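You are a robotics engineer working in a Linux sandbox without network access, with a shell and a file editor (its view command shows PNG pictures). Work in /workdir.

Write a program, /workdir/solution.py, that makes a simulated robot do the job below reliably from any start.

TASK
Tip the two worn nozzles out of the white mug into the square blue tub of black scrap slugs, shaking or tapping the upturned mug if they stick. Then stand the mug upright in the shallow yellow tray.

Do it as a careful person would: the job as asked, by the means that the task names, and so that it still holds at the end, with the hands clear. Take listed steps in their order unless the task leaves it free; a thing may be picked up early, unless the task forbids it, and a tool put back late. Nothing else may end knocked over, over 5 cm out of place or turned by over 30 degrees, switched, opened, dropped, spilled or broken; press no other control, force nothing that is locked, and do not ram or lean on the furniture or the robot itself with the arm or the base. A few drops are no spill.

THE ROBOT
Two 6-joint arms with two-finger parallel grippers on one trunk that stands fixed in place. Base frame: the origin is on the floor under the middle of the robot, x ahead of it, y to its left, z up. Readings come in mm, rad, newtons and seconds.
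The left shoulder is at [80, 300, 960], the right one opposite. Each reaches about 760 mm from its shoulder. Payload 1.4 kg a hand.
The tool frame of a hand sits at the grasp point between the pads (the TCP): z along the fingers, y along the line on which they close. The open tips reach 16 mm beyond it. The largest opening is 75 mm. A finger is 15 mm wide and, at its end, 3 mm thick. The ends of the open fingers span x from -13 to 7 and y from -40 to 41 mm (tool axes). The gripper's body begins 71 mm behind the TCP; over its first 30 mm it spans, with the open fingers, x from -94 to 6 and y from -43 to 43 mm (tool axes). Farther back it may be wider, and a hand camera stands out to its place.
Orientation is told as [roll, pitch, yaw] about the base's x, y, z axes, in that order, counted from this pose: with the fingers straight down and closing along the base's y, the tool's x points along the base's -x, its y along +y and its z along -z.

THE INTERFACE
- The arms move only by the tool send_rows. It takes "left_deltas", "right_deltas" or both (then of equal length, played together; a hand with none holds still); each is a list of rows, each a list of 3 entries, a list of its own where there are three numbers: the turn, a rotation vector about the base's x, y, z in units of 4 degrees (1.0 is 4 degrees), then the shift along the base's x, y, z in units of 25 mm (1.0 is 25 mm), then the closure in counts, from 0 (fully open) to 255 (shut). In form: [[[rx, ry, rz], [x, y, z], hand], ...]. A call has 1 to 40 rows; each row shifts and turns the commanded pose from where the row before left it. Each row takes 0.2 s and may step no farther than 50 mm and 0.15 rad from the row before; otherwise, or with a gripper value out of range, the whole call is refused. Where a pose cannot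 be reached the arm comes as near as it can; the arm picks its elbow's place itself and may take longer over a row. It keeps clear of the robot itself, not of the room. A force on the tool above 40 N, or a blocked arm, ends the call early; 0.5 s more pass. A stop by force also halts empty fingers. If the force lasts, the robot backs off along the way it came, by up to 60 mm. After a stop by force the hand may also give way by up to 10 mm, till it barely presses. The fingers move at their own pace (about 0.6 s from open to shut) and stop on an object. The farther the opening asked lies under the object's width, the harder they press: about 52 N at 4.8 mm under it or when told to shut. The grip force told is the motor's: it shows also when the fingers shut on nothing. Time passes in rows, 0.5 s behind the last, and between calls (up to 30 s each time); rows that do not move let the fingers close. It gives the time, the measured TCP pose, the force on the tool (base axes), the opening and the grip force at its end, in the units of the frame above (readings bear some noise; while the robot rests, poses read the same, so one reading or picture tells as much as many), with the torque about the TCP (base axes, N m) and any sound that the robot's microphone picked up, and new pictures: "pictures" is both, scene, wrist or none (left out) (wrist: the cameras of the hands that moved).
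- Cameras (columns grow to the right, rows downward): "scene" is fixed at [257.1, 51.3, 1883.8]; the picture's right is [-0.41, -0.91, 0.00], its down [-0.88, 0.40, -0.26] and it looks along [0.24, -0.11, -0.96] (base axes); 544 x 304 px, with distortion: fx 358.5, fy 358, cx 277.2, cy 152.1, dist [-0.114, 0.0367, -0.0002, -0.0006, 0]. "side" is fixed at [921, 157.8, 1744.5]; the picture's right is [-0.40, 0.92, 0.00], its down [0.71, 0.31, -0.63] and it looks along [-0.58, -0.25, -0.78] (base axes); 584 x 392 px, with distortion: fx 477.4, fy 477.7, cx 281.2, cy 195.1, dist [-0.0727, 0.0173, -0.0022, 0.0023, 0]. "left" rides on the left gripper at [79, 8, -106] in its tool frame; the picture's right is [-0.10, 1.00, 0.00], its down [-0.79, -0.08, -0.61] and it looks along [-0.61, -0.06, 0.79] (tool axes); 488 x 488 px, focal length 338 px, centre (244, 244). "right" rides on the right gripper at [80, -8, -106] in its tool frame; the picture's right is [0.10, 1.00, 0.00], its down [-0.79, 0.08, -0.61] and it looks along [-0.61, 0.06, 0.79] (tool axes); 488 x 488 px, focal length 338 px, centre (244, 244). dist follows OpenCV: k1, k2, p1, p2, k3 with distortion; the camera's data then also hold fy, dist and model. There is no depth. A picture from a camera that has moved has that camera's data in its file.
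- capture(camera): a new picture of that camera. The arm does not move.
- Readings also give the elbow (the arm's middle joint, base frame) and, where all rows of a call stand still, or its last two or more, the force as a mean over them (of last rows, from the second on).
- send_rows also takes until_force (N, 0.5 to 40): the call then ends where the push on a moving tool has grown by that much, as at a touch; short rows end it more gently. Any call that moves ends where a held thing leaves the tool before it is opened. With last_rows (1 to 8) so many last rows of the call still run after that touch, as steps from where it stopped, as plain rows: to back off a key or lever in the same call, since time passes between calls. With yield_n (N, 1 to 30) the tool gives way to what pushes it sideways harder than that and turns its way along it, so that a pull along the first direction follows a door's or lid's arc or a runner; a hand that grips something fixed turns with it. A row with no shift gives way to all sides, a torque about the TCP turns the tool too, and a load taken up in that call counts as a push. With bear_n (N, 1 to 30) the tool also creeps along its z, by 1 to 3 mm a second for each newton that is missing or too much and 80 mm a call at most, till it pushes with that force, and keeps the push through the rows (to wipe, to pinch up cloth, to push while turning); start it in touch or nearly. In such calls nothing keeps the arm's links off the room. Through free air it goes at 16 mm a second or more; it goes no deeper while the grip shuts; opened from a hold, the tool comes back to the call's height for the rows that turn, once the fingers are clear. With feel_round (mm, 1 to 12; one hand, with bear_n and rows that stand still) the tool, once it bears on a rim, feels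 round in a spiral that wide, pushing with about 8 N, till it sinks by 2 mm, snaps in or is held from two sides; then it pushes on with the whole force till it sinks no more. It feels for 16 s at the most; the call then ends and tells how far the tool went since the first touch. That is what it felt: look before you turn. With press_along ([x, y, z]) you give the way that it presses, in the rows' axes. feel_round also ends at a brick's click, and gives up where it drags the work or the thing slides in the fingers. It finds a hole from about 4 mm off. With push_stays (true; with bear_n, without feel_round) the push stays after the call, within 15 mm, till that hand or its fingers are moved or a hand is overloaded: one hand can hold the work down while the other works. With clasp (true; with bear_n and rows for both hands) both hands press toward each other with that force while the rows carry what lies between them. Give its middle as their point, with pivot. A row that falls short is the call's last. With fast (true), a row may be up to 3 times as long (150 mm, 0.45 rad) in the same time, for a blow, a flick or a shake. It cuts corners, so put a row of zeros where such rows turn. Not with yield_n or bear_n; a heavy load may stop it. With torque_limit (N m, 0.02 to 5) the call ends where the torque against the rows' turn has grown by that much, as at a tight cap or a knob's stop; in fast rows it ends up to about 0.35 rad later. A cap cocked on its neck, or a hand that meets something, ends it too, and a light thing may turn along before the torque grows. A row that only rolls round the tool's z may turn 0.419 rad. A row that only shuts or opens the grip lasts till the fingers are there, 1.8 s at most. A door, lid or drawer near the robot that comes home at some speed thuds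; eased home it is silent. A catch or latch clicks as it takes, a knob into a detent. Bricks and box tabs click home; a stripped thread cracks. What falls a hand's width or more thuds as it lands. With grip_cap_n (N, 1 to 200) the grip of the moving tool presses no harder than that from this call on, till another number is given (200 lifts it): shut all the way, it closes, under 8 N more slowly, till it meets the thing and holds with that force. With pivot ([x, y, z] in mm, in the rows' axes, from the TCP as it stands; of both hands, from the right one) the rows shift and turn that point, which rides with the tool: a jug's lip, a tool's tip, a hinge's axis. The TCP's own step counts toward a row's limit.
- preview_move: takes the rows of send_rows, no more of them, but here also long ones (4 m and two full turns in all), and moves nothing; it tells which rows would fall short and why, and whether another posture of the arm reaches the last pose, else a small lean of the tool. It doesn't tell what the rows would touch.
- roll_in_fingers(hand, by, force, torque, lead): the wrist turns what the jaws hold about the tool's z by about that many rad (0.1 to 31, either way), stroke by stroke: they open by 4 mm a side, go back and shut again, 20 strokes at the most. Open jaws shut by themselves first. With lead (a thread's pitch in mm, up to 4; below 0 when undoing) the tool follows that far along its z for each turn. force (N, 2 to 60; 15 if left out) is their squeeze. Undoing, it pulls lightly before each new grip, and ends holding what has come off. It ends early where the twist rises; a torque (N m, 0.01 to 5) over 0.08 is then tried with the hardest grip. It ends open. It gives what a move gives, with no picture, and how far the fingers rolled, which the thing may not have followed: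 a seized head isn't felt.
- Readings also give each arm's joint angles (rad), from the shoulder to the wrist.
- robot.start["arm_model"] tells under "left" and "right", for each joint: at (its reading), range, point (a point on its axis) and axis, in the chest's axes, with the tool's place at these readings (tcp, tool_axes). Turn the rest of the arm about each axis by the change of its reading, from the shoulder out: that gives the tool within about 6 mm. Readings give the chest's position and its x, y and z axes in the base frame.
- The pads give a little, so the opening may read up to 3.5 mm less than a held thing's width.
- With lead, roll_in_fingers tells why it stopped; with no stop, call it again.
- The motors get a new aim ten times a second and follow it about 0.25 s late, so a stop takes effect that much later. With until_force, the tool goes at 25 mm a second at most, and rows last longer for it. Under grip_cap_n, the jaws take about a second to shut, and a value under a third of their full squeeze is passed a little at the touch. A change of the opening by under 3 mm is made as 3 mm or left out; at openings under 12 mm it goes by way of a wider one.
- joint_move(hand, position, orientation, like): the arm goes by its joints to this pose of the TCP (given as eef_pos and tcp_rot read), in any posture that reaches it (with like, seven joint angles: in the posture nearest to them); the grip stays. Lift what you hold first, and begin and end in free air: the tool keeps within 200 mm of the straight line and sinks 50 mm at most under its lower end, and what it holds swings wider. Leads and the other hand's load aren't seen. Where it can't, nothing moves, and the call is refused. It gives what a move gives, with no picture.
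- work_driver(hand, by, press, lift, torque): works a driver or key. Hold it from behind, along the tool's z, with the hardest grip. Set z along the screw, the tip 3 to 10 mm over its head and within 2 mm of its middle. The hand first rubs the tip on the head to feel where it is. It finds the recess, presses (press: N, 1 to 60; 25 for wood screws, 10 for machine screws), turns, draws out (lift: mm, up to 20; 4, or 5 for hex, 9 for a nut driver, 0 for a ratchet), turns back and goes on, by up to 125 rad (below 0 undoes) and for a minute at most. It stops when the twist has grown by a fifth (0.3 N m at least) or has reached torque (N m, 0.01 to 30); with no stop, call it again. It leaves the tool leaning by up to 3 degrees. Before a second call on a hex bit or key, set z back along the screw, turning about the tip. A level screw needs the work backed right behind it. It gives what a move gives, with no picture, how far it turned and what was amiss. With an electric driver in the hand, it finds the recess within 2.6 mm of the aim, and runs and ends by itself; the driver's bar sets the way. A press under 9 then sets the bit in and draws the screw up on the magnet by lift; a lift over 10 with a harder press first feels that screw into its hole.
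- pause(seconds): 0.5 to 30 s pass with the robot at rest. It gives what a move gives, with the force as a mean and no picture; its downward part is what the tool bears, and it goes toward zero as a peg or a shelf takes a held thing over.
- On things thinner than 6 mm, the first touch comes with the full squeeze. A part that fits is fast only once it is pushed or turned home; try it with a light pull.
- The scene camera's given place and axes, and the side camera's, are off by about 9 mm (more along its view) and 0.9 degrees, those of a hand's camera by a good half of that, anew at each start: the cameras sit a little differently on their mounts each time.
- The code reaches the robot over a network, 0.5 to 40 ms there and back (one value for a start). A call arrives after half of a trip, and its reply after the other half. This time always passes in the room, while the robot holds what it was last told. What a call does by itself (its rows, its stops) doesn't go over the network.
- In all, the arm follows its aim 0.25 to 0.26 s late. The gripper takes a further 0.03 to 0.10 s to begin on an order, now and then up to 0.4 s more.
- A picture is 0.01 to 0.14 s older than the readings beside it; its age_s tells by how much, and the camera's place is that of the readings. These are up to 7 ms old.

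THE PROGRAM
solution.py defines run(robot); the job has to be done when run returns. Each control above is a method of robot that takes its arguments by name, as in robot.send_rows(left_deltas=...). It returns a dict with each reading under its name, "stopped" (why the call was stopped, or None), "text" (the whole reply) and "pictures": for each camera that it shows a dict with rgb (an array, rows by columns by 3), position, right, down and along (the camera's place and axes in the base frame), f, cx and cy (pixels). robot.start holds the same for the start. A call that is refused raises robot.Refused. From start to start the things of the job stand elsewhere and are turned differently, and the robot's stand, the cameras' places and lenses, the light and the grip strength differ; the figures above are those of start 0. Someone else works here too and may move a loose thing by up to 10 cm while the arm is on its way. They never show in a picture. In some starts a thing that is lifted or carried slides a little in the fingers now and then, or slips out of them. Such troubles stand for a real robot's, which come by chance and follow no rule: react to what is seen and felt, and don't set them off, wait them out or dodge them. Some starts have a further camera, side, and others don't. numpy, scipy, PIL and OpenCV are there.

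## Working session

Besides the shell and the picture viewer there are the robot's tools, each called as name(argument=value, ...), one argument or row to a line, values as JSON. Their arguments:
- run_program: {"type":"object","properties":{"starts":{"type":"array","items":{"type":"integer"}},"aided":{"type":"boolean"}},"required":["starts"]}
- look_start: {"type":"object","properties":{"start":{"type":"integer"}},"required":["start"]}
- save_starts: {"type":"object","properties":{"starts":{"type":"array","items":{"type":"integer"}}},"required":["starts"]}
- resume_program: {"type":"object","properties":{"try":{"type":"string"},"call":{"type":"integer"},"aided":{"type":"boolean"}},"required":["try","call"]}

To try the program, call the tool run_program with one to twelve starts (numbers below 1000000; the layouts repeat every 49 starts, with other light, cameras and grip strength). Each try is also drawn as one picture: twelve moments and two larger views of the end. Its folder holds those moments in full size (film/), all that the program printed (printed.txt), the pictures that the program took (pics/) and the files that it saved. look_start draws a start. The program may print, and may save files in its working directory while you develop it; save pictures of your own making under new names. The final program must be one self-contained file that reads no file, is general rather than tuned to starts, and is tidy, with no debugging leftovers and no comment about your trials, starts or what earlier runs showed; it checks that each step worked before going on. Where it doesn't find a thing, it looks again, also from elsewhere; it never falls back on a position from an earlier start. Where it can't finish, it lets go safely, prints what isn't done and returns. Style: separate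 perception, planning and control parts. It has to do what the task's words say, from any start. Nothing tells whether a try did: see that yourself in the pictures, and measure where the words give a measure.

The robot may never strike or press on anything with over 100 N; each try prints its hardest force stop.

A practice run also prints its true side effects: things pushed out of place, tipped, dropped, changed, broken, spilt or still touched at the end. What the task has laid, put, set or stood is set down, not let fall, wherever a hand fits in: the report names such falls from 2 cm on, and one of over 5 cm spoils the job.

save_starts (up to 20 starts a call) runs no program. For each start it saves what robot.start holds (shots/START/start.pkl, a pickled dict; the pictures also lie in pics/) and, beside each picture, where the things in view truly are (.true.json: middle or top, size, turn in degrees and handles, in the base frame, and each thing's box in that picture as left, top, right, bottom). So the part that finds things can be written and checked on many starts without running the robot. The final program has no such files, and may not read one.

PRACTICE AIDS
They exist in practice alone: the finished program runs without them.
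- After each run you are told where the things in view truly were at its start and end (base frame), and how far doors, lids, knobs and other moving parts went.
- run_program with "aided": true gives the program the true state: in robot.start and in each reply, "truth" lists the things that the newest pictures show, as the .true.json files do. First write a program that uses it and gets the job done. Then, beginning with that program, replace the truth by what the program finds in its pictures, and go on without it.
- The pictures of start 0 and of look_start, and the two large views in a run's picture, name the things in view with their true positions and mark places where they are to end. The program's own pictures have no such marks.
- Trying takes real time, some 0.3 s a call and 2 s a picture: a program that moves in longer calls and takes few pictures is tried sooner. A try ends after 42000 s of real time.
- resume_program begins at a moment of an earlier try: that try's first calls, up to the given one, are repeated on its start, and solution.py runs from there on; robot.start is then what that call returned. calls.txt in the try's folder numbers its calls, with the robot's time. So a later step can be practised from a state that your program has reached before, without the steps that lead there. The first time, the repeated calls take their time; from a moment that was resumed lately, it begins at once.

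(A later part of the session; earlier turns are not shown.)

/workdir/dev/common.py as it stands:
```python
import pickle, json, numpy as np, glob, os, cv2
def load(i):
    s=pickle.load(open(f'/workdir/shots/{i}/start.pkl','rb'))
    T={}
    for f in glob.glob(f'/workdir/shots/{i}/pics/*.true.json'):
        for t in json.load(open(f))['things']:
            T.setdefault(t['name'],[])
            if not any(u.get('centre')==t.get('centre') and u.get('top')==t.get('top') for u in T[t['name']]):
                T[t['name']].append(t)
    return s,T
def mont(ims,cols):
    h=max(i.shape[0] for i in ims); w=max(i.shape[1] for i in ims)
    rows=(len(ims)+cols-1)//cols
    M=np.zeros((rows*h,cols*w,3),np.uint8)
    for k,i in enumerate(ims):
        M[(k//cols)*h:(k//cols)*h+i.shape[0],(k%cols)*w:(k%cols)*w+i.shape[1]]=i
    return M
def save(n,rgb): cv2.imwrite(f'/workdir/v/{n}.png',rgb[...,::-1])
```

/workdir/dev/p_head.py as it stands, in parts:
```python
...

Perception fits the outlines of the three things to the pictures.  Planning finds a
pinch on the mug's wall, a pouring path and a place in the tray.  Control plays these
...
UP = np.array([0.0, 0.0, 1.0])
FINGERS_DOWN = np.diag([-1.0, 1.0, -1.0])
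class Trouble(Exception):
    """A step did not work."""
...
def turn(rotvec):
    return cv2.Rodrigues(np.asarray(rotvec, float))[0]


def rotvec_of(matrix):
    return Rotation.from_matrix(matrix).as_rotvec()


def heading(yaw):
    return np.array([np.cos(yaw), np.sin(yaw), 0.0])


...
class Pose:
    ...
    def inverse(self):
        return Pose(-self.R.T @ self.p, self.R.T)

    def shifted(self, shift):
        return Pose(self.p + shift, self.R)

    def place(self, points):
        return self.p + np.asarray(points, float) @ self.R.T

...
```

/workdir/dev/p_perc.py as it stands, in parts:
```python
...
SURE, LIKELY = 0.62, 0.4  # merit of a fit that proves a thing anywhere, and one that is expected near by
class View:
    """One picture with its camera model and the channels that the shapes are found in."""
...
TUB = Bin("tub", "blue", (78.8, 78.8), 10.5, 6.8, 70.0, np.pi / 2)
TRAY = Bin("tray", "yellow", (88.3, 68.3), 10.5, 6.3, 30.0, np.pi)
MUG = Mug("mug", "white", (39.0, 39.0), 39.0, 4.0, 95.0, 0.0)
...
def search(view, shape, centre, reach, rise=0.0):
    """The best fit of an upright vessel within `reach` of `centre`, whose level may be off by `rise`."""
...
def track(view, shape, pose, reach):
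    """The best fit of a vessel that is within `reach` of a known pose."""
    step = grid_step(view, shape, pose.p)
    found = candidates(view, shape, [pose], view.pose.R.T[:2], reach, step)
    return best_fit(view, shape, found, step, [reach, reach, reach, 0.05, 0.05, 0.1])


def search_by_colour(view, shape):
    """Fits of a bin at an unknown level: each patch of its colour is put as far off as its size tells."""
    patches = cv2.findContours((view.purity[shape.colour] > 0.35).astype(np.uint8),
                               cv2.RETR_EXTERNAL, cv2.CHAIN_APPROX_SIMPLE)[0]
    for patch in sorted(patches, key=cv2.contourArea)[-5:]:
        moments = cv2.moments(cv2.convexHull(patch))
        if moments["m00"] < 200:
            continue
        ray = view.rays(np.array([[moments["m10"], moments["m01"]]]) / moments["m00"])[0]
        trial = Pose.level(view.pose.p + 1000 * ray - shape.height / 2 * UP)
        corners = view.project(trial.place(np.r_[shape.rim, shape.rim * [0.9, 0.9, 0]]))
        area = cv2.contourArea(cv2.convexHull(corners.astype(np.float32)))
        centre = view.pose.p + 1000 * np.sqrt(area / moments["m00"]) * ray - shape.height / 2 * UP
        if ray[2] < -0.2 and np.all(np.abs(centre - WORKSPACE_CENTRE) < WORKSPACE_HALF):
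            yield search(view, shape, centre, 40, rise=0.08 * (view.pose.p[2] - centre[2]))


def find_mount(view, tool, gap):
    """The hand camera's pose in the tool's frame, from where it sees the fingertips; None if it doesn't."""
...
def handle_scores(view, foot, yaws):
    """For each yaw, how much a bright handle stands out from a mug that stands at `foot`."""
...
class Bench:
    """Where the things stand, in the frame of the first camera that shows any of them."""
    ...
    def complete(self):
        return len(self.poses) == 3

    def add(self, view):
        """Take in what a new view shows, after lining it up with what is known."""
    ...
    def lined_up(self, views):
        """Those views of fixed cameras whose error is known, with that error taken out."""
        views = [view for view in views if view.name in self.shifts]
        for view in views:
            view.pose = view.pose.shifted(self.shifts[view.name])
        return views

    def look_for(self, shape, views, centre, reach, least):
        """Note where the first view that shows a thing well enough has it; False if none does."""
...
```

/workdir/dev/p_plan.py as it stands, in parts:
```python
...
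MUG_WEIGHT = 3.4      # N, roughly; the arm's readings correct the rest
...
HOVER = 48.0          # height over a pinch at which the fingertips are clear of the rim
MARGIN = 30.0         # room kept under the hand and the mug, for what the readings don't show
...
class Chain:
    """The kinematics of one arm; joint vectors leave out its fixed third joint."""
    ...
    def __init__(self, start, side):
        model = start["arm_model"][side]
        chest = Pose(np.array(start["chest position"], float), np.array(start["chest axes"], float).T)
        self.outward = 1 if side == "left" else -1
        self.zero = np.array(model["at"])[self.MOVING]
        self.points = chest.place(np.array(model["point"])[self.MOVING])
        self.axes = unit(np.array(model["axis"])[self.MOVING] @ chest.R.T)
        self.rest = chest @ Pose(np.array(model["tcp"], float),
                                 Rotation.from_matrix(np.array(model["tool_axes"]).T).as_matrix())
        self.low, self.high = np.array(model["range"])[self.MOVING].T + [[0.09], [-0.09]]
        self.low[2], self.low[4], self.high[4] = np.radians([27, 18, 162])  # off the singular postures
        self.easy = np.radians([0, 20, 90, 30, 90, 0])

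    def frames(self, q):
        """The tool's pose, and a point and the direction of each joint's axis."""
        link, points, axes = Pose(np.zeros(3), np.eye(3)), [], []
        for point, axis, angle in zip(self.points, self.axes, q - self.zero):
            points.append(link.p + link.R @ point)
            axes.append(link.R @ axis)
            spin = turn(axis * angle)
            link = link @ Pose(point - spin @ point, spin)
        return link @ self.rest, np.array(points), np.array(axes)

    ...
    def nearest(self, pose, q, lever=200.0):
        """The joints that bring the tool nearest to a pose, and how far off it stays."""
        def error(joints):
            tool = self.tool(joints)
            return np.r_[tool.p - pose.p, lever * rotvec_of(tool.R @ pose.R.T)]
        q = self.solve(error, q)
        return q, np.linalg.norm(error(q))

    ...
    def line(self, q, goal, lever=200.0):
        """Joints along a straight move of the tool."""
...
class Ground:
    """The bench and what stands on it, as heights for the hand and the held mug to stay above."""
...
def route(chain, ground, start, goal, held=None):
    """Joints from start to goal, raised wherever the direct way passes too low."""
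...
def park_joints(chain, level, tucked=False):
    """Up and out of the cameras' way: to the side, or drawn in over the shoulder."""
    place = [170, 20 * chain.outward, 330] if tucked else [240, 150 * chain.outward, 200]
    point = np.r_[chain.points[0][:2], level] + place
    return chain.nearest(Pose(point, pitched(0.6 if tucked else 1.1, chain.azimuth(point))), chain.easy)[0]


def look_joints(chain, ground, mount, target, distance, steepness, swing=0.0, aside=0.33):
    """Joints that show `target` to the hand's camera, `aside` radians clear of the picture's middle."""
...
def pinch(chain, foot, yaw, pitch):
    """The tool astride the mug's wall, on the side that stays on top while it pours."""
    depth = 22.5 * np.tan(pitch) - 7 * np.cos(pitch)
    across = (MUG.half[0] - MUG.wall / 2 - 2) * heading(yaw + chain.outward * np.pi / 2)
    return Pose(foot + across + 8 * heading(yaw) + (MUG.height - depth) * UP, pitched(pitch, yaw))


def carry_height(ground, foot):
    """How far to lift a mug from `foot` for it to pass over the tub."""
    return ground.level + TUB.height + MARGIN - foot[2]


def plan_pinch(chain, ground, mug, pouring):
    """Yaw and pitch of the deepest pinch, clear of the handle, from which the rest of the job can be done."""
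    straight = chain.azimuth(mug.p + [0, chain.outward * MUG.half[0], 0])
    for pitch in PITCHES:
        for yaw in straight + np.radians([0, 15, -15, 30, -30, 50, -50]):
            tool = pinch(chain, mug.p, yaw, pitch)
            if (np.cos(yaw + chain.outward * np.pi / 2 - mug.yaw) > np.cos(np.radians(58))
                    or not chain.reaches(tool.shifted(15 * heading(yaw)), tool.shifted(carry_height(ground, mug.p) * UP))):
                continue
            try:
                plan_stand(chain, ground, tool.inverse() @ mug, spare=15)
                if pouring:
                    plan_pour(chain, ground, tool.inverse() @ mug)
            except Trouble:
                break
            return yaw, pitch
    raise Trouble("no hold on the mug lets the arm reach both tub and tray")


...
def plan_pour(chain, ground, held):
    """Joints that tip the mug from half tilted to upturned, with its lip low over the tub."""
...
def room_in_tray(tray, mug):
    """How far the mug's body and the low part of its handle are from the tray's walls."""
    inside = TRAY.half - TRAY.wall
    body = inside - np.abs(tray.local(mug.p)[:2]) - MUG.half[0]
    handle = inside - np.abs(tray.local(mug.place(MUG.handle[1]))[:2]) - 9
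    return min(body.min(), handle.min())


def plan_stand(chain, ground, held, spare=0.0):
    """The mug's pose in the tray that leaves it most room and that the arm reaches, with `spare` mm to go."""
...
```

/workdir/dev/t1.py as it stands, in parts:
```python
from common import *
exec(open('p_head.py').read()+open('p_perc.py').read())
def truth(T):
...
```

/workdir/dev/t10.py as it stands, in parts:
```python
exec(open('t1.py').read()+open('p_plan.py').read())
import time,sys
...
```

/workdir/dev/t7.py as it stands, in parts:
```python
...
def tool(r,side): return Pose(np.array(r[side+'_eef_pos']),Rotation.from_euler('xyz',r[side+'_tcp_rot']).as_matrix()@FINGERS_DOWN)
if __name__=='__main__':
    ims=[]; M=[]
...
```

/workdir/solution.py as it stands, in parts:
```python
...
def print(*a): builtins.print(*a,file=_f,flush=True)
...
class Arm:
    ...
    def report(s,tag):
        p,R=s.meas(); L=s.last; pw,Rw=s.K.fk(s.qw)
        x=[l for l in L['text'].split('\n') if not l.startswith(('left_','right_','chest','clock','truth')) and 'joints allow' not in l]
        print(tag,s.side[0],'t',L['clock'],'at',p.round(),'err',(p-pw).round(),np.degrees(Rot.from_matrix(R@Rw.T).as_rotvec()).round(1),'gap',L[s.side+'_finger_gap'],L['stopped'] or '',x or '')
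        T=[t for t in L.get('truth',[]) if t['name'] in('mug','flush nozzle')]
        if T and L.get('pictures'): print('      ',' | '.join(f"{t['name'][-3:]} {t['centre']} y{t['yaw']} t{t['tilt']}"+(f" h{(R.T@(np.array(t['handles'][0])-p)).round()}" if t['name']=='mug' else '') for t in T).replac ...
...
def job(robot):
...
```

```bash
cd /workdir/dev; python - <<'EOF'
import re
p=open('p_plan.py').read()
p=p.replace("""        self.easy = np.radians([0, 20, 90, 30, 90, 0])
""","""        self.easy = np.radians([0, 20, 90, 30, 90, 0])
        self.bend = Pose.level(np.zeros(3))  # how the hand truly lies against its readings
""")
p=p.replace("return link @ self.rest, np.array","return link @ self.rest @ self.bend, np.array")
open('p_plan.py','w').write(p)
h=open('p_head.py').read()
h=re.sub(r"def circle\(count\):.*?\n\n\n","",h,flags=re.S)
open('p_head.py','w').write(h)
EOF
cat > p_ctrl.py <<'EOF'


# ---------------------------------------------------------------- control

JOINT_STIFFNESS = 1000.0 * np.array([80, 80, 80, 10, 10, 10])  # N mm per rad
OPEN, ASTRIDE, SHUT = 0, 100, 255
WALL_GAP = (4.0, 16.0)  # openings at which the fingers hold the mug's wall


class Arm:
    """One arm: plays joint paths as rows and allows for the give of its soft joints."""

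    def __init__(self, robot, side):
        self.robot, self.side = robot, side
        self.chain = Chain(robot.start, side)
        self.closure, self.load, self.held = OPEN, 0.0, None
        self._read(robot.start)
        self._resync()
        view = View(side, robot.start["pictures"][side])
        self.mount = find_mount(view, self.tool, self.gap)
        self.calibrated = self.mount is not None
        self.mount = self.mount or self.tool.inverse() @ view.pose

    @property
    def tool(self):
        return self.reading @ self.chain.bend

    def _read(self, reply):
        rotation = Rotation.from_euler("xyz", reply[f"{self.side}_tcp_rot"]).as_matrix() @ FINGERS_DOWN
        self.reading = Pose(np.array(reply[f"{self.side}_eef_pos"], float), rotation)
        self.joints = np.array(reply[f"{self.side}_joint angles"])[Chain.MOVING]
        self.gap = reply[f"{self.side}_finger_gap"]

    def _resync(self):
        self.sent, self.aim, self.command, self.trim = self.reading, self.joints, self.joints, np.zeros(3)

    def _against_sag(self, q, load):
        """The joints to ask for so that the loaded arm comes to rest at q."""
        if self.held is None:
            return q
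        tool, points, axes = self.chain.frames(q)
        torque = load * np.cross(axes, (tool @ self.held).place(0.45 * MUG.height * UP) - points)[:, 2]
        return np.clip(q + torque / JOINT_STIFFNESS, self.chain.low - 0.07, self.chain.high + 0.07)

    def _paced(self, path, speed):
        """The path resampled to one point a row, easing in and out."""
        fine = np.concatenate([np.linspace(a, b, 5)[:-1] for a, b in zip(path, path[1:])] + [path[-1:]])
        tools = [self.chain.tool(q) for q in fine]
        cost = [max(np.linalg.norm(b.p - a.p) / 40, np.linalg.norm(rotvec_of(b.R @ a.R.T)) / 0.13,
                    np.abs(step).max() / 0.2, 1e-6) for a, b, step in zip(tools, tools[1:], np.diff(fine, axis=0))]
        run = np.r_[0, np.cumsum(cost)]
        count = int(np.ceil(run[-1] / speed)) + 2
        pace = np.minimum(np.minimum(np.arange(1, count + 1), np.arange(count, 0, -1)), 3)
        return list(np.transpose([np.interp(np.cumsum(pace) / pace.sum() * run[-1], run, q) for q in fine.T]))

    def _play(self, commands, **options):
        """Send one row for each joint vector; raise Trouble if the arm is stopped or falls short."""
        for first in range(0, len(commands), 40):
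            rows, sent = [], self.sent
            for q in commands[first:first + 40]:
                pose = self.chain.tool(q) @ self.chain.bend.inverse()
                rows.append([(np.degrees(rotvec_of(pose.R @ sent.R.T)) / 4).tolist(),
                             ((pose.p - sent.p) / 25).tolist(), self.closure])
                sent = pose
            try:
                reply = self.robot.send_rows(**{f"{self.side}_deltas": rows}, **options)
            except self.robot.Refused as refusal:
                self.aim = self.joints
                raise Trouble(f"a move was refused ({refusal})")
            self._read(reply)
            self.sent, self.command = sent, q
            if reply["stopped"] or "out of reach" in reply["text"]:
                self._resync()
                raise Trouble(f"the {self.side} arm was stopped ({reply['stopped'] or 'out of reach'})")

    def follow(self, path, speed=0.8, load=None, rest=1):
        """Go along a joint path, while the weight borne changes to `load`, and rest for some rows."""
        load = self.load if load is None else load
        loads = np.linspace(self.load, load, len(path) + 1)[1:]
        commands = self._paced([self.command] + [self._against_sag(q, w) for q, w in zip(path, loads)], speed)
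        self.aim, self.load = path[-1], load
        self._play(commands + commands[-1:] * rest)

    def travel(self, ground, joints, speed=0.8):
        self.trim = np.zeros(3)
        self.follow(route(self.chain, ground, self.aim, joints, self.held), speed)

    def move(self, goal, speed=0.5, load=None):
        self.follow(self.chain.line(self.aim, goal.shifted(self.trim)), speed, load)

    def settle(self, goal, speed=0.5, tolerance=2.5):
        """Move straight to a pose and aim off until the readings agree with it."""
        self.move(goal, speed)
        for _ in range(3):
            error = goal.p - self.tool.p
            if np.linalg.norm(error) < tolerance:
                break
            self.trim = np.clip(self.trim + 0.8 * error, -20, 20)
            self.move(goal, speed)

    def rise(self, height, speed=0.5):
        """Straight up; the hand may turn where the wrist is at its limit."""
        self.follow(self.chain.line(self.aim, self.chain.tool(self.aim).shifted(height * UP), lever=20), speed)

    def grip(self, closure):
        self.closure = closure
        self._play([self.command] * 4)

    def holding(self):
        return self.closure == SHUT and WALL_GAP[0] < self.gap < WALL_GAP[1]

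    def look(self):
        view = View(self.side, self.robot.capture(camera=self.side)["pictures"][self.side])
        view.pose = self.tool @ self.mount
        return view

    def level_by(self, seen):
        """Correct the hand's bend so that a thing it saw is upright; give the thing's place then."""
        tool = self.tool
        upright = turn(np.cross(seen.R[:, 2], UP))
        self.chain.bend = Pose(np.zeros(3), self.reading.R.T @ upright @ tool.R)
        return tool.p + upright @ (seen.p - tool.p)
EOF
cat > p_job.py <<'EOF'


# ---------------------------------------------------------------- the job

YAWS = np.radians(np.arange(0, 360, 5))


class Job:
    """The steps of the job.  The bench's map is shifted by `offset` to match the working arm's readings."""

    def __init__(self, robot):
        self.robot = robot
        self.arm, self.helper = Arm(robot, "left"), Arm(robot, "right")
        self.cameras = [name for name in ("scene", "side") if name in robot.start["pictures"]]
        self.start_level = min(self.arm.tool.p[2], self.helper.tool.p[2]) - 25
        self.bench, self.offset = Bench(), np.zeros(3)
        self.emptied = False

    def fixed_views(self):
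        return [View(name, self.robot.capture(camera=name)["pictures"][name]) for name in self.cameras]

    def ground(self, with_mug=False):
        level = self.start_level if self.bench.level is None else self.bench.level + self.offset[2]
        return Ground(level, {shape: pose.shifted(self.offset) for shape, pose in self.bench.poses.items()
                              if shape is not MUG or with_mug})

    def park(self, arm, tucked=False):
        ground = self.ground(with_mug=self.arm.held is None)
        arm.travel(ground, park_joints(arm.chain, ground.level, tucked))

    def survey(self):
        bench = Bench()
        for view in self.fixed_views():
            bench.add(view)
        if not bench.complete():
            raise Trouble("not found")
        self.bench = bench

    def refresh(self, shape, views):
        """Look for a thing round its known place; True if it has been moved."""
        known = self.bench.poses[shape]
        self.bench.look_for(shape, views, known.p, 130, LIKELY)
        return np.linalg.norm(self.bench.poses[shape].p - known.p) > 10

    def locate_mug(self):
        arm = self.arm
        foot = self.bench.poses[MUG].p + self.offset
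        ground = self.ground(with_mug=True)
        arm.travel(ground, look_joints(arm.chain, ground, arm.mount, foot + 70 * UP, 290, np.radians(45)))
        view = arm.look()
        fit = search(view, MUG, foot, 130, rise=40)
        if fit.merit < SURE:
            raise Trouble("the hand's camera doesn't find the mug")
        scores = 2 * handle_scores(view, Pose(fit.pose.p, fit.pose.R @ turn(-fit.pose.yaw * UP)), YAWS)
        foot = arm.level_by(fit.pose)
        views = self.bench.lined_up(self.fixed_views())
        self.refresh(MUG, views)
        for view in views:
            scores += handle_scores(view, Pose.level(search(view, MUG, self.bench.poses[MUG].p, 15).pose.p), YAWS)
        self.offset = foot - self.bench.poses[MUG].p
        return Pose.level(foot, YAWS[np.argmax(scores)])

    def track_mug(self, mug):
        fit = track(self.arm.look(), MUG, mug, 35)
        if fit.merit < SURE:
            raise Trouble("the mug is no longer where it was")
        return Pose.level(self.arm.level_by(fit.pose), mug.yaw)

    def pick_up(self):
        arm, chain = self.arm, self.arm.chain
        mug = self.locate_mug()
        yaw, pitch = plan_pinch(chain, self.ground(), mug, not self.emptied)
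        arm.closure = ASTRIDE
        above = pinch(chain, mug.p, yaw, pitch).shifted((HOVER + 25) * UP - 25 * heading(yaw))
        arm.travel(self.ground(with_mug=True), chain.nearest(above, chain.easy)[0])
        mug = self.track_mug(mug)
        for _ in range(4):
            arm.settle(pinch(chain, mug.p, yaw, pitch).shifted(HOVER * UP))
            last, mug = mug, self.track_mug(mug)
            if np.linalg.norm(mug.p - last.p) < 5:
                break
        self.offset = mug.p - self.bench.poses[MUG].p
        arm.settle(pinch(chain, mug.p, yaw, pitch), speed=0.35)
        arm.look()
        arm.grip(SHUT)
        if not arm.holding():
            raise Trouble("the fingers missed the mug's wall")
        arm.held, self.origin = arm.tool.inverse() @ mug, mug
        arm.look()
        arm.follow([arm.aim], speed=0.2, load=MUG_WEIGHT)
        arm.rise(carry_height(self.ground(), mug.p), speed=0.4)
        self.carrying = arm.aim
        arm.look()

    def view_tub(self):
        helper, ground = self.helper, self.ground(with_mug=self.arm.held is None)
        target = self.bench.poses[TUB].p + 30 * UP
        helper.travel(ground, look_joints(helper.chain, ground, helper.mount, target, 400, np.radians(75), aside=0.35))
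        view = helper.look()
        self.park(helper)
        self.fixed_views()

    def empty(self):
        arm = self.arm
        for _ in range(3):
            path = plan_pour(arm.chain, self.ground(), arm.held)
            arm.travel(self.ground(), path[0], speed=0.6)
            if not self.refresh(TUB, self.bench.lined_up(self.fixed_views())):
                break
        arm.follow(path, speed=0.45, rest=4)
        self.fixed_views()
        arm.follow(path[::-1], speed=0.6)
        arm.travel(self.ground(), self.carrying, speed=0.6)
        arm.look()
        self.view_tub()
        self.emptied = True

    def stand(self):
        arm, chain = self.arm, self.arm.chain
        for _ in range(3):
            goal = plan_stand(chain, self.ground(), arm.held) @ arm.held.inverse()
            above = goal.shifted((TRAY.height + MARGIN) * UP)
            arm.travel(self.ground(), chain.nearest(above, arm.aim)[0], speed=0.6)
            arm.settle(above)
            if not self.refresh(TRAY, self.bench.lined_up(self.fixed_views())):
                break
        arm.look()
        arm.settle(goal.shifted(12 * UP), speed=0.3)
        arm.move(goal.shifted(-4 * UP), speed=0.15, load=0.0)
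        arm.look()
        arm.grip(ASTRIDE)
        arm.held = None
        arm.rise(HOVER + 25, speed=0.35)
        arm.look()
        self.park(arm)

    def do(self):
        for arm in (self.arm, self.helper):
            arm.rise(120)
            self.park(arm)
        self.survey()
        self.view_tub()
        self.pick_up()
        self.empty()
        self.stand()
        self.fixed_views()


def run(robot):
    try:
        Job(robot).do()
    except Trouble as trouble:
        print("Not done:", trouble)
EOF
cat > p_log.py <<'EOF'


# ---- practice only
import pickle, builtins, time, traceback, sys
np.set_printoptions(linewidth=200, suppress=True)
_f = open('dbg.txt', 'w'); _S = {'truth': {}, 'shots': [], 'job': None, 'clock': 0}
def _p(*a): builtins.print(*a, file=_f, flush=True)
def _r(v, n=0): return str(np.round(np.asarray(v, float), n).tolist()).replace('.0,', ',').replace('.0]', ']').replace(' ', '')
def _where():
    return '>'.join(f.name for f in traceback.extract_stack() if f.name in Job.__dict__ and f.name not in ('do', 'fixed_views'))
def _truemug(T):
    m = [t for t in T if t['name'] == 'mug']
    if not m: return ''
    m = m[0]; c = np.array(m['centre']) - 19 * heading(np.radians(m['yaw']))
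    return f"mug {_r(c - [0, 0, 47.5])} y{m['yaw']:.0f} t{m['tilt']:.0f} noz " + ' '.join(_r(t['centre']) for t in T if t['name'] == 'flush nozzle')
class _Spy:
    def __init__(s, r): s._r = r; s.start = r.start; s.Refused = r.Refused
    def send_rows(s, **k):
        rep = s._r.send_rows(**k); side = 'left' if 'left_deltas' in k else 'right'; j = _S['job']
        a = j.arm if j.arm.side == side else j.helper; a._read(rep); w = a.chain.tool(a.aim); t = a.tool
        x = [l for l in rep['text'].split('\n') if not l.startswith(('left_', 'right_', 'chest', 'clock', 'truth')) and 'joints allow' not in l and l.strip()]
        _p(f"{rep['clock']:5.1f} {side[0]} {_where()} n{len(k[side + '_deltas'])} at{_r(t.p)} e{_r(t.p - w.p + a.trim)}{_r(np.degrees(rotvec_of(t.R @ w.R.T)))} g{rep[side + '_finger_gap']} F{_r(rep[side + '_wrist_force'])}", rep['stopped'] or '', x or '')
        return rep
    def capture(s, camera):
        rep = s._r.capture(camera=camera); j = _S['job']; a = j.helper if camera == j.helper.side else j.arm
        m = None if j.arm.held is None else j.arm.tool @ j.arm.held
        _S['shots'].append(dict(where=_where(), name=camera, pic=rep['pictures'][camera], truth=rep.get('truth'), tool=(a.tool.p, a.tool.R), mount=(a.mount.p, a.mount.R), gap=a.gap,
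            held=None if j.arm.held is None else (j.arm.held.p, j.arm.held.R), offset=j.offset, bench={k.name: (v.p, v.R) for k, v in j.bench.poses.items()}, shifts=dict(j.bench.shifts)))
        _p(f"   cap#{len(_S['shots']) - 1} {camera} {_where()}", _truemug(rep.get('truth') or []) if camera != 'side' else '', '' if m is None or camera == 'side' else f'| think {_r(m.p)} t{np.degrees(m.tilt):.0f}')
        return rep
    def __getattr__(s, n): return getattr(s._r, n)
def _wrap(name, fmt):
    f = globals()[name]
    def g(*a, **k):
        r = f(*a, **k)
        if sys._getframe(1).f_code.co_name not in ('search_by_colour', '<dictcomp>', 'plan_pinch'): _p('     ', name, fmt(r, *a))
        return r
    globals()[name] = g
_fit = lambda r, v, s, *a: f"{v.name} {s.name} {_r(r.pose.p)} y{np.degrees(r.pose.yaw):.0f} t{np.degrees(r.pose.tilt):.1f} sup{r.support:.2f} mer{r.merit:.2f} d{r.doubt:.1f}"
_wrap('search', _fit); _wrap('track', _fit)
_wrap('plan_pinch', lambda r, c, g, m, *a: f"{_r(np.degrees(r))} mug {_r(m.p)} y{np.degrees(m.yaw):.0f}")
_wrap('plan_stand', lambda r, c, g, *a: f"{_r(r.p)} room {room_in_tray(g.things[TRAY], r):.0f}")
_wrap('plan_pour', lambda r, *a: f"{_r(np.degrees(r[0]))} {_r(np.degrees(r[-1]))}")
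_init = Job.__init__
def _init2(s, r): _S['job'] = s; _init(s, r)
Job.__init__ = _init2
_run = run
def run(robot):
    if NOSIDE: robot.start['pictures'].pop('side', None)
    try: _run(_Spy(robot))
    except Exception: _p(traceback.format_exc()); raise
    finally: pickle.dump(_S['shots'], open('shots.pkl', 'wb'))
EOF
cat > mk.sh <<'EOF'
#!/bin/bash
# mk.sh [log [noside]]
cd /workdir/dev
cat p_head.py p_perc.py p_plan.py p_ctrl.py p_job.py > /workdir/solution.py
if [ "$1" = log ]; then cat p_log.py >> /workdir/solution.py; if [ -n "$2" ]; then echo "NOSIDE = True"; else echo "NOSIDE = False"; fi >> /workdir/solution.py; fi
python -m py_compile /workdir/solution.py
EOF
./mk.sh log
```

```text
(no output)
```

run_program(
  starts=[0],
  aided=true,
)

```text
start 0: the program ran to its end; ended at 108 s after 62 calls; force stops 0; side effects: none; picture: runs/011_start0/film.png
truly, at the start (base frame, mm): mug middle [502.0, 170.0, 907.0], turned 180.0 degrees; slug tub middle [558.0, -151.0, 895.0], turned 79.0 degrees; flush nozzle middle [535.0, 170.0, 877.0], turned -90.0 degrees; flush nozzle middle [505.0, 170.0, 877.0], turned -90.0 degrees; count tray top [531.0, 41.0, 864.0], turned -91.0 degrees; round slug middle [537.0, -173.0, 871.0], turned -176.0 degrees; hexagon slug middle [563.0, -196.0, 871.0], turned -106.0 degrees; star slug middle [518.0, -145.0, 871.0], turned -104.0 degrees; square slug middle [566.0, -151.0, 871.0], turned -117.0 degrees; spline slug middle [591.0, -178.0, 885.0], turned 140.0 degrees; clover slug middle [593.0, -178.0, 871.0], turned 147.0 degrees; oval slug middle [546.0, -120.0, 871.0], turned -14.0 degrees; wire cutter three length handwheel middle [327.0, 90.0, 787.0], turned to 0.0 degrees (shut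 0.0, open 360.0); cross slug middle [602.0, -145.0, 871.0], turned -8.0 degrees; round slug middle [581.0, -114.0, 871.0], turned 14.0 degrees; counting tray middle [531.0, 41.0, 875.0], turned -91.0 degrees
truly, at the end (base frame, mm): mug middle [550.0, 24.0, 914.0], turned 178.0 degrees; slug tub middle [558.0, -151.0, 895.0], turned 79.0 degrees; flush nozzle middle [547.0, -87.0, 873.0], turned 47.0 degrees; flush nozzle middle [508.0, -110.0, 874.0], turned 135.0 degrees; count tray top [532.0, 40.0, 864.0], turned -91.0 degrees; round slug middle [537.0, -173.0, 871.0], turned -176.0 degrees; hexagon slug middle [563.0, -196.0, 871.0], turned -106.0 degrees; star slug middle [518.0, -145.0, 871.0], turned -104.0 degrees; spline slug middle [591.0, -178.0, 885.0], turned 140.0 degrees; clover slug middle [593.0, -178.0, 871.0], turned 147.0 degrees; square slug middle [566.0, -151.0, 871.0], turned -117.0 degrees
truly, parts that move: wire cutter three length handwheel turns from 0 (shut) to 360 (open) degrees: 0 at the start, 0 to 0 on the way, 0 at the end; wire cutter three toggle clamp turns from 0 (shut) to 72 (open) degrees: -0 at the start, -0 to -0 on the way, -0 at the end; wire cutter three clamp arm turns from 0 (shut) to 72 (open) degrees: 1 at the start, 1 to 1 on the way, 1 at the end; wire cutter three clamp pad slides from 0 (shut) to 2 (open) mm: -0 at the start, -0 to -0 on the way, -0 at the end
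```

```bash
cd /workdir; cat runs/011_start0/dbg.txt | cut -c1-210
```

```text
  2.7 l  n9 at[396,303,999] e[-2,-0,-7][-0,1,0] g75.1 F[-0,0,-2]  
  5.2 l park n10 at[300,449,1057] e[0,-1,-2][-0,0,-0] g75.1 F[4,0,4]  
  7.6 r  n9 at[398,-303,999] e[1,0,-5][0,1,-0] g75.1 F[-0,-0,-1]  
 10.1 r park n10 at[300,-451,1059] e[-0,-1,-1][0,1,0] g75.1 F[1,-0,2]  
   cap#0 scene survey mug [521,170,860] y180 t0 noz [535,170,877] [505,170,877] 
   cap#1 side survey  
      search scene tub [543,-175,864] y79 t0.2 sup0.89 mer0.92 d1.1
      search scene tray [514,15,864] y179 t0.2 sup0.98 mer0.99 d0.9
      search scene mug [501,142,864] y0 t0.1 sup0.79 mer0.79 d0.7
      search side tub [569,-151,863] y79 t0.9 sup1.00 mer0.99 d0.7
      search side tray [542,41,863] y-1 t0.1 sup1.00 mer1.00 d0.7
 18.7 r view_tub n32 at[436,-165,1144] e[-0,-1,-0][1,0,-0] g75.1 F[-3,-4,-4]  
   cap#2 right view_tub mug [521,170,860] y180 t0 noz [535,170,877] [505,170,877] 
 25.7 r view_tub>park n32 at[300,-450,1064] e[0,0,-0][0,1,0] g75.1 F[4,-2,3]  
   cap#3 scene view_tub mug [521,170,860] y180 t0 noz [535,170,877] [505,170,877] 
   cap#4 side view_tub  
 29.1 l pick_up>locate_mug n14 at[421,164,1081] e[-1,0,2][-0,-0,0] g75.1 F[-4,3,-4]  
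   cap#5 left pick_up>locate_mug mug [521,170,860] y180 t0 noz [535,170,877] [505,170,877] 
      search left mug [519,174,866] y-0 t1.8 sup0.99 mer0.96 d1.6
   cap#6 scene pick_up>locate_mug mug [521,170,860] y180 t0 noz [505,170,877] 
   cap#7 side pick_up>locate_mug  
      search scene mug [612,7,864] y-0 t0.0 sup0.37 mer0.33 d1.4
      search side mug [502,144,864] y-0 t0.7 sup0.96 mer0.95 d0.6
      search scene mug [507,143,864] y0 t0.0 sup0.28 mer0.07 d1.3
      search side mug [502,144,864] y0 t0.7 sup0.96 mer0.95 d0.6
      plan_pinch [-12,40] mug [516,168,865] y180
 32.7 l pick_up n9 at[508,205,1016] e[1,-1,-3][0,0,-0] g46.1 F[-1,0,-2]  
   cap#8 left pick_up>track_mug mug [521,170,860] y180 t0 noz [505,170,877] 
      track left mug [521,170,861] y-180 t0.7 sup0.96 mer0.90 d0.6
 34.5 l pick_up n6 at[532,203,995] e[-2,-1,5][0,-0,0] g46.1 F[-1,-0,2]  
 35.8 l pick_up n4 at[534,202,993] e[-1,-1,2][0,-0,0] g46.1 F[-2,-1,1]  
 37.1 l pick_up n4 at[536,204,992] e[2,-0,2][-0,-1,0] g46.1 F[-0,-1,2]  
 38.4 l pick_up n4 at[535,204,988] e[1,0,-2][-0,-0,0] g46.1 F[-0,0,2]  
   cap#9 left pick_up>track_mug mug [521,170,860] y180 t0 noz [505,170,877] 
      track left mug [521,171,860] y180 t0.3 sup0.73 mer0.69 d0.6
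 40.4 l pick_up n7 at[538,204,941] e[3,0,-0][-0,-1,0] g46.1 F[0,-1,1]  
 41.8 l pick_up n4 at[534,204,935] e[-1,1,-7][-0,0,0] g46.1 F[3,-0,1]  
 43.1 l pick_up n4 at[533,204,934] e[-2,1,-7][-0,1,0] g46.1 F[-2,0,-2]  
 44.4 l pick_up n4 at[535,203,941] e[-0,-0,-1][-0,0,0] g46.1 F[-2,-0,-3]  
   cap#10 left pick_up mug [521,170,860] y180 t0 noz [505,170,877] 
 46.1 l pick_up n4 at[535,204,941] e[-0,0,-1][-0,1,0] g10.7 F[-1,0,-0]  
   cap#11 left pick_up mug [524,173,860] y-176 t0 noz [509,172,877] | think [520,171,860] t0
 48.1 l pick_up n7 at[539,203,947] e[4,-1,6][-0,-0,-0] g7.0 F[2,-0,-2]  
 50.6 l pick_up n10 at[538,203,1038] e[3,-0,-4][0,1,0] g7.0 F[0,-0,-6]  
   cap#12 left pick_up mug [536,169,952] y-167 t9 noz [522,165,970] | think [523,170,957] t0
      plan_pour [36,57,47,-13,72,-47] [35,62,71,-72,40,-113]
 55.8 l empty n22 at[640,-147,1071] e[-0,6,10][-0,-0,1] g5.8 F[-4,2,-2]  
   cap#13 scene empty mug [648,-183,962] y99 t65 noz [668,-177,994] | think [682,-169,997] t55
   cap#14 side empty  
      search scene tub [535,-174,864] y79 t0.1 sup0.55 mer0.56 d1.3
 63.6 l empty n35 at[536,-152,1088] e[-2,2,9][-0,-0,-0] g5.8 F[-5,2,-1]  ['heard: thud']
   cap#15 scene empty mug [572,-184,1032] y33 t126 noz  | think [610,-185,1124] t135
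   cap#16 side empty  
 69.2 l empty n25 at[640,-150,1070] e[0,2,9][-1,-2,-0] g5.2 F[-7,6,-4]  
 74.1 l empty n22 at[539,201,1044] e[2,-3,-2][0,0,-1] g5.2 F[3,-2,-2]  
   cap#17 left empty mug [549,162,952] y-166 t24 noz [547,-87,873] [508,-110,874] | think [525,168,963] t1
 81.2 r empty>view_tub n32 at[430,-165,1145] e[1,-2,1][1,0,-0] g75.1 F[2,0,2]  
   cap#18 right empty>view_tub mug [549,162,952] y-166 t24 noz [547,-87,873] [508,-110,874] | think [525,168,963] t1
 88.2 r empty>view_tub>park n32 at[302,-450,1061] e[2,0,0][-0,0,0] g75.1 F[3,-1,3]  
   cap#19 scene empty>view_tub mug [549,162,952] y-166 t24 noz [547,-87,873] [508,-110,874] | think [525,168,963] t1
   cap#20 side empty>view_tub  
      plan_stand [538,42,864] room 23
 90.8 l stand n10 at[558,75,1006] e[-3,6,2][-0,-0,1] g5.2 F[-4,2,-4]  
 92.2 l stand n4 at[558,75,1006] e[-3,6,2][0,0,1] g5.2 F[-5,3,-4]  
 93.5 l stand n4 at[562,69,1006] e[1,-0,2][-0,-0,0] g5.2 F[-6,2,-5]  
   cap#21 scene stand mug [562,31,914] y178 t24 noz [547,-87,873] [508,-110,874] | think [539,41,926] t0
   cap#22 side stand  
      search scene tray [514,15,864] y-1 t0.0 sup0.59 mer0.62 d1.2
   cap#23 left stand mug [562,31,914] y178 t24 noz [547,-87,873] [508,-110,874] | think [539,41,926] t0
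 95.9 l stand n8 at[563,66,966] e[2,-3,9][-0,-1,0] g5.2 F[-0,2,-1]  
 97.2 l stand n4 at[563,68,958] e[1,-1,2][-0,-1,0] g5.2 F[1,-1,-1]  
100.0 l stand n11 at[567,65,956] e[6,-4,15][-1,-3,0] g5.2 F[-1,1,6]  
   cap#24 left stand mug [569,25,866] y178 t26 noz [547,-87,873] [508,-110,874] | think [547,36,875] t3
101.7 l stand n4 at[567,65,948] e[5,-4,7][-1,-2,0] g45.2 F[1,0,2]  
104.0 l stand n9 at[562,68,994] e[0,-1,-20][1,1,0] g45.2 F[-0,1,-5]  
   cap#25 left stand mug [569,23,866] y178 t25 noz [547,-87,873] [508,-110,874] 
108.4 l stand>park n19 at[303,452,1062] e[4,2,2][0,-0,-0] g45.2 F[4,1,3]  
   cap#26 scene  mug [569,23,866] y178 t25 noz [547,-87,873] [508,-110,874] 
   cap#27 side   
```

View /workdir/runs/011_start0/film.png

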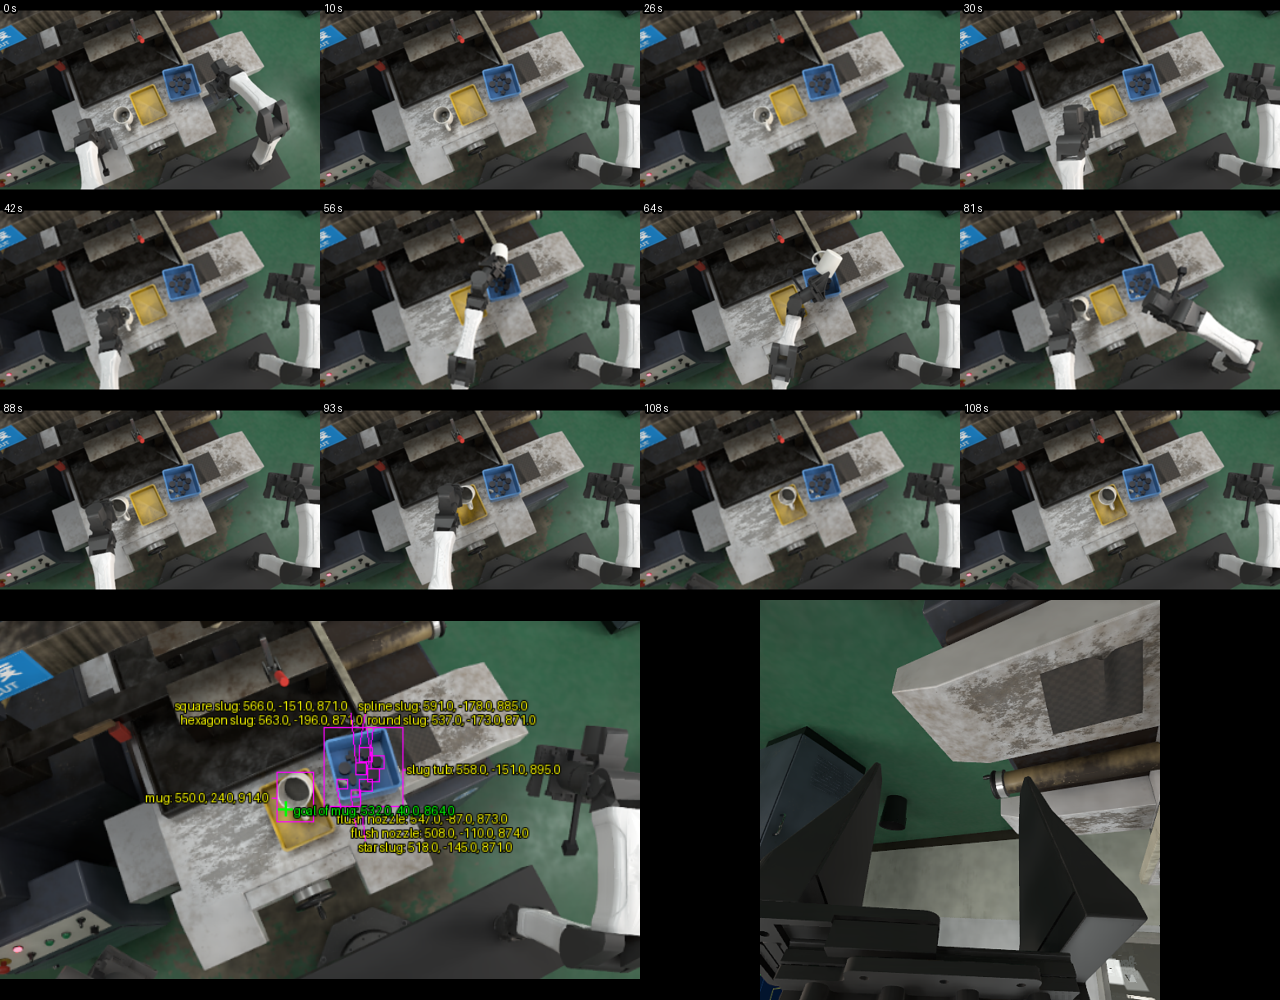

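```bash
cd /workdir/dev; cat > s.py <<'EOF'
# s.py RUN cols scale idx...   (shots of a logged run)
import sys
from common import *
def shots(run): return pickle.load(open(glob.glob(f'/workdir/runs/{run}*')[0]+'/shots.pkl','rb'))
if __name__=='__main__':
    S=shots(sys.argv[1]); sc=float(sys.argv[3]); ims=[]
    for k in sys.argv[4:]:
        im=cv2.resize(S[int(k)]['pic']['rgb'],None,fx=sc,fy=sc,interpolation=cv2.INTER_AREA if sc<1 else cv2.INTER_CUBIC); cv2.putText(im,k,(2,14),0,.5,(255,255,0),1); ims.append(im)
    save('m',mont(ims,int(sys.argv[2])))
EOF
python s.py 011_start0 4 0.75 5 9 10 11 12 17 24 18
```

```text
(no output)
```

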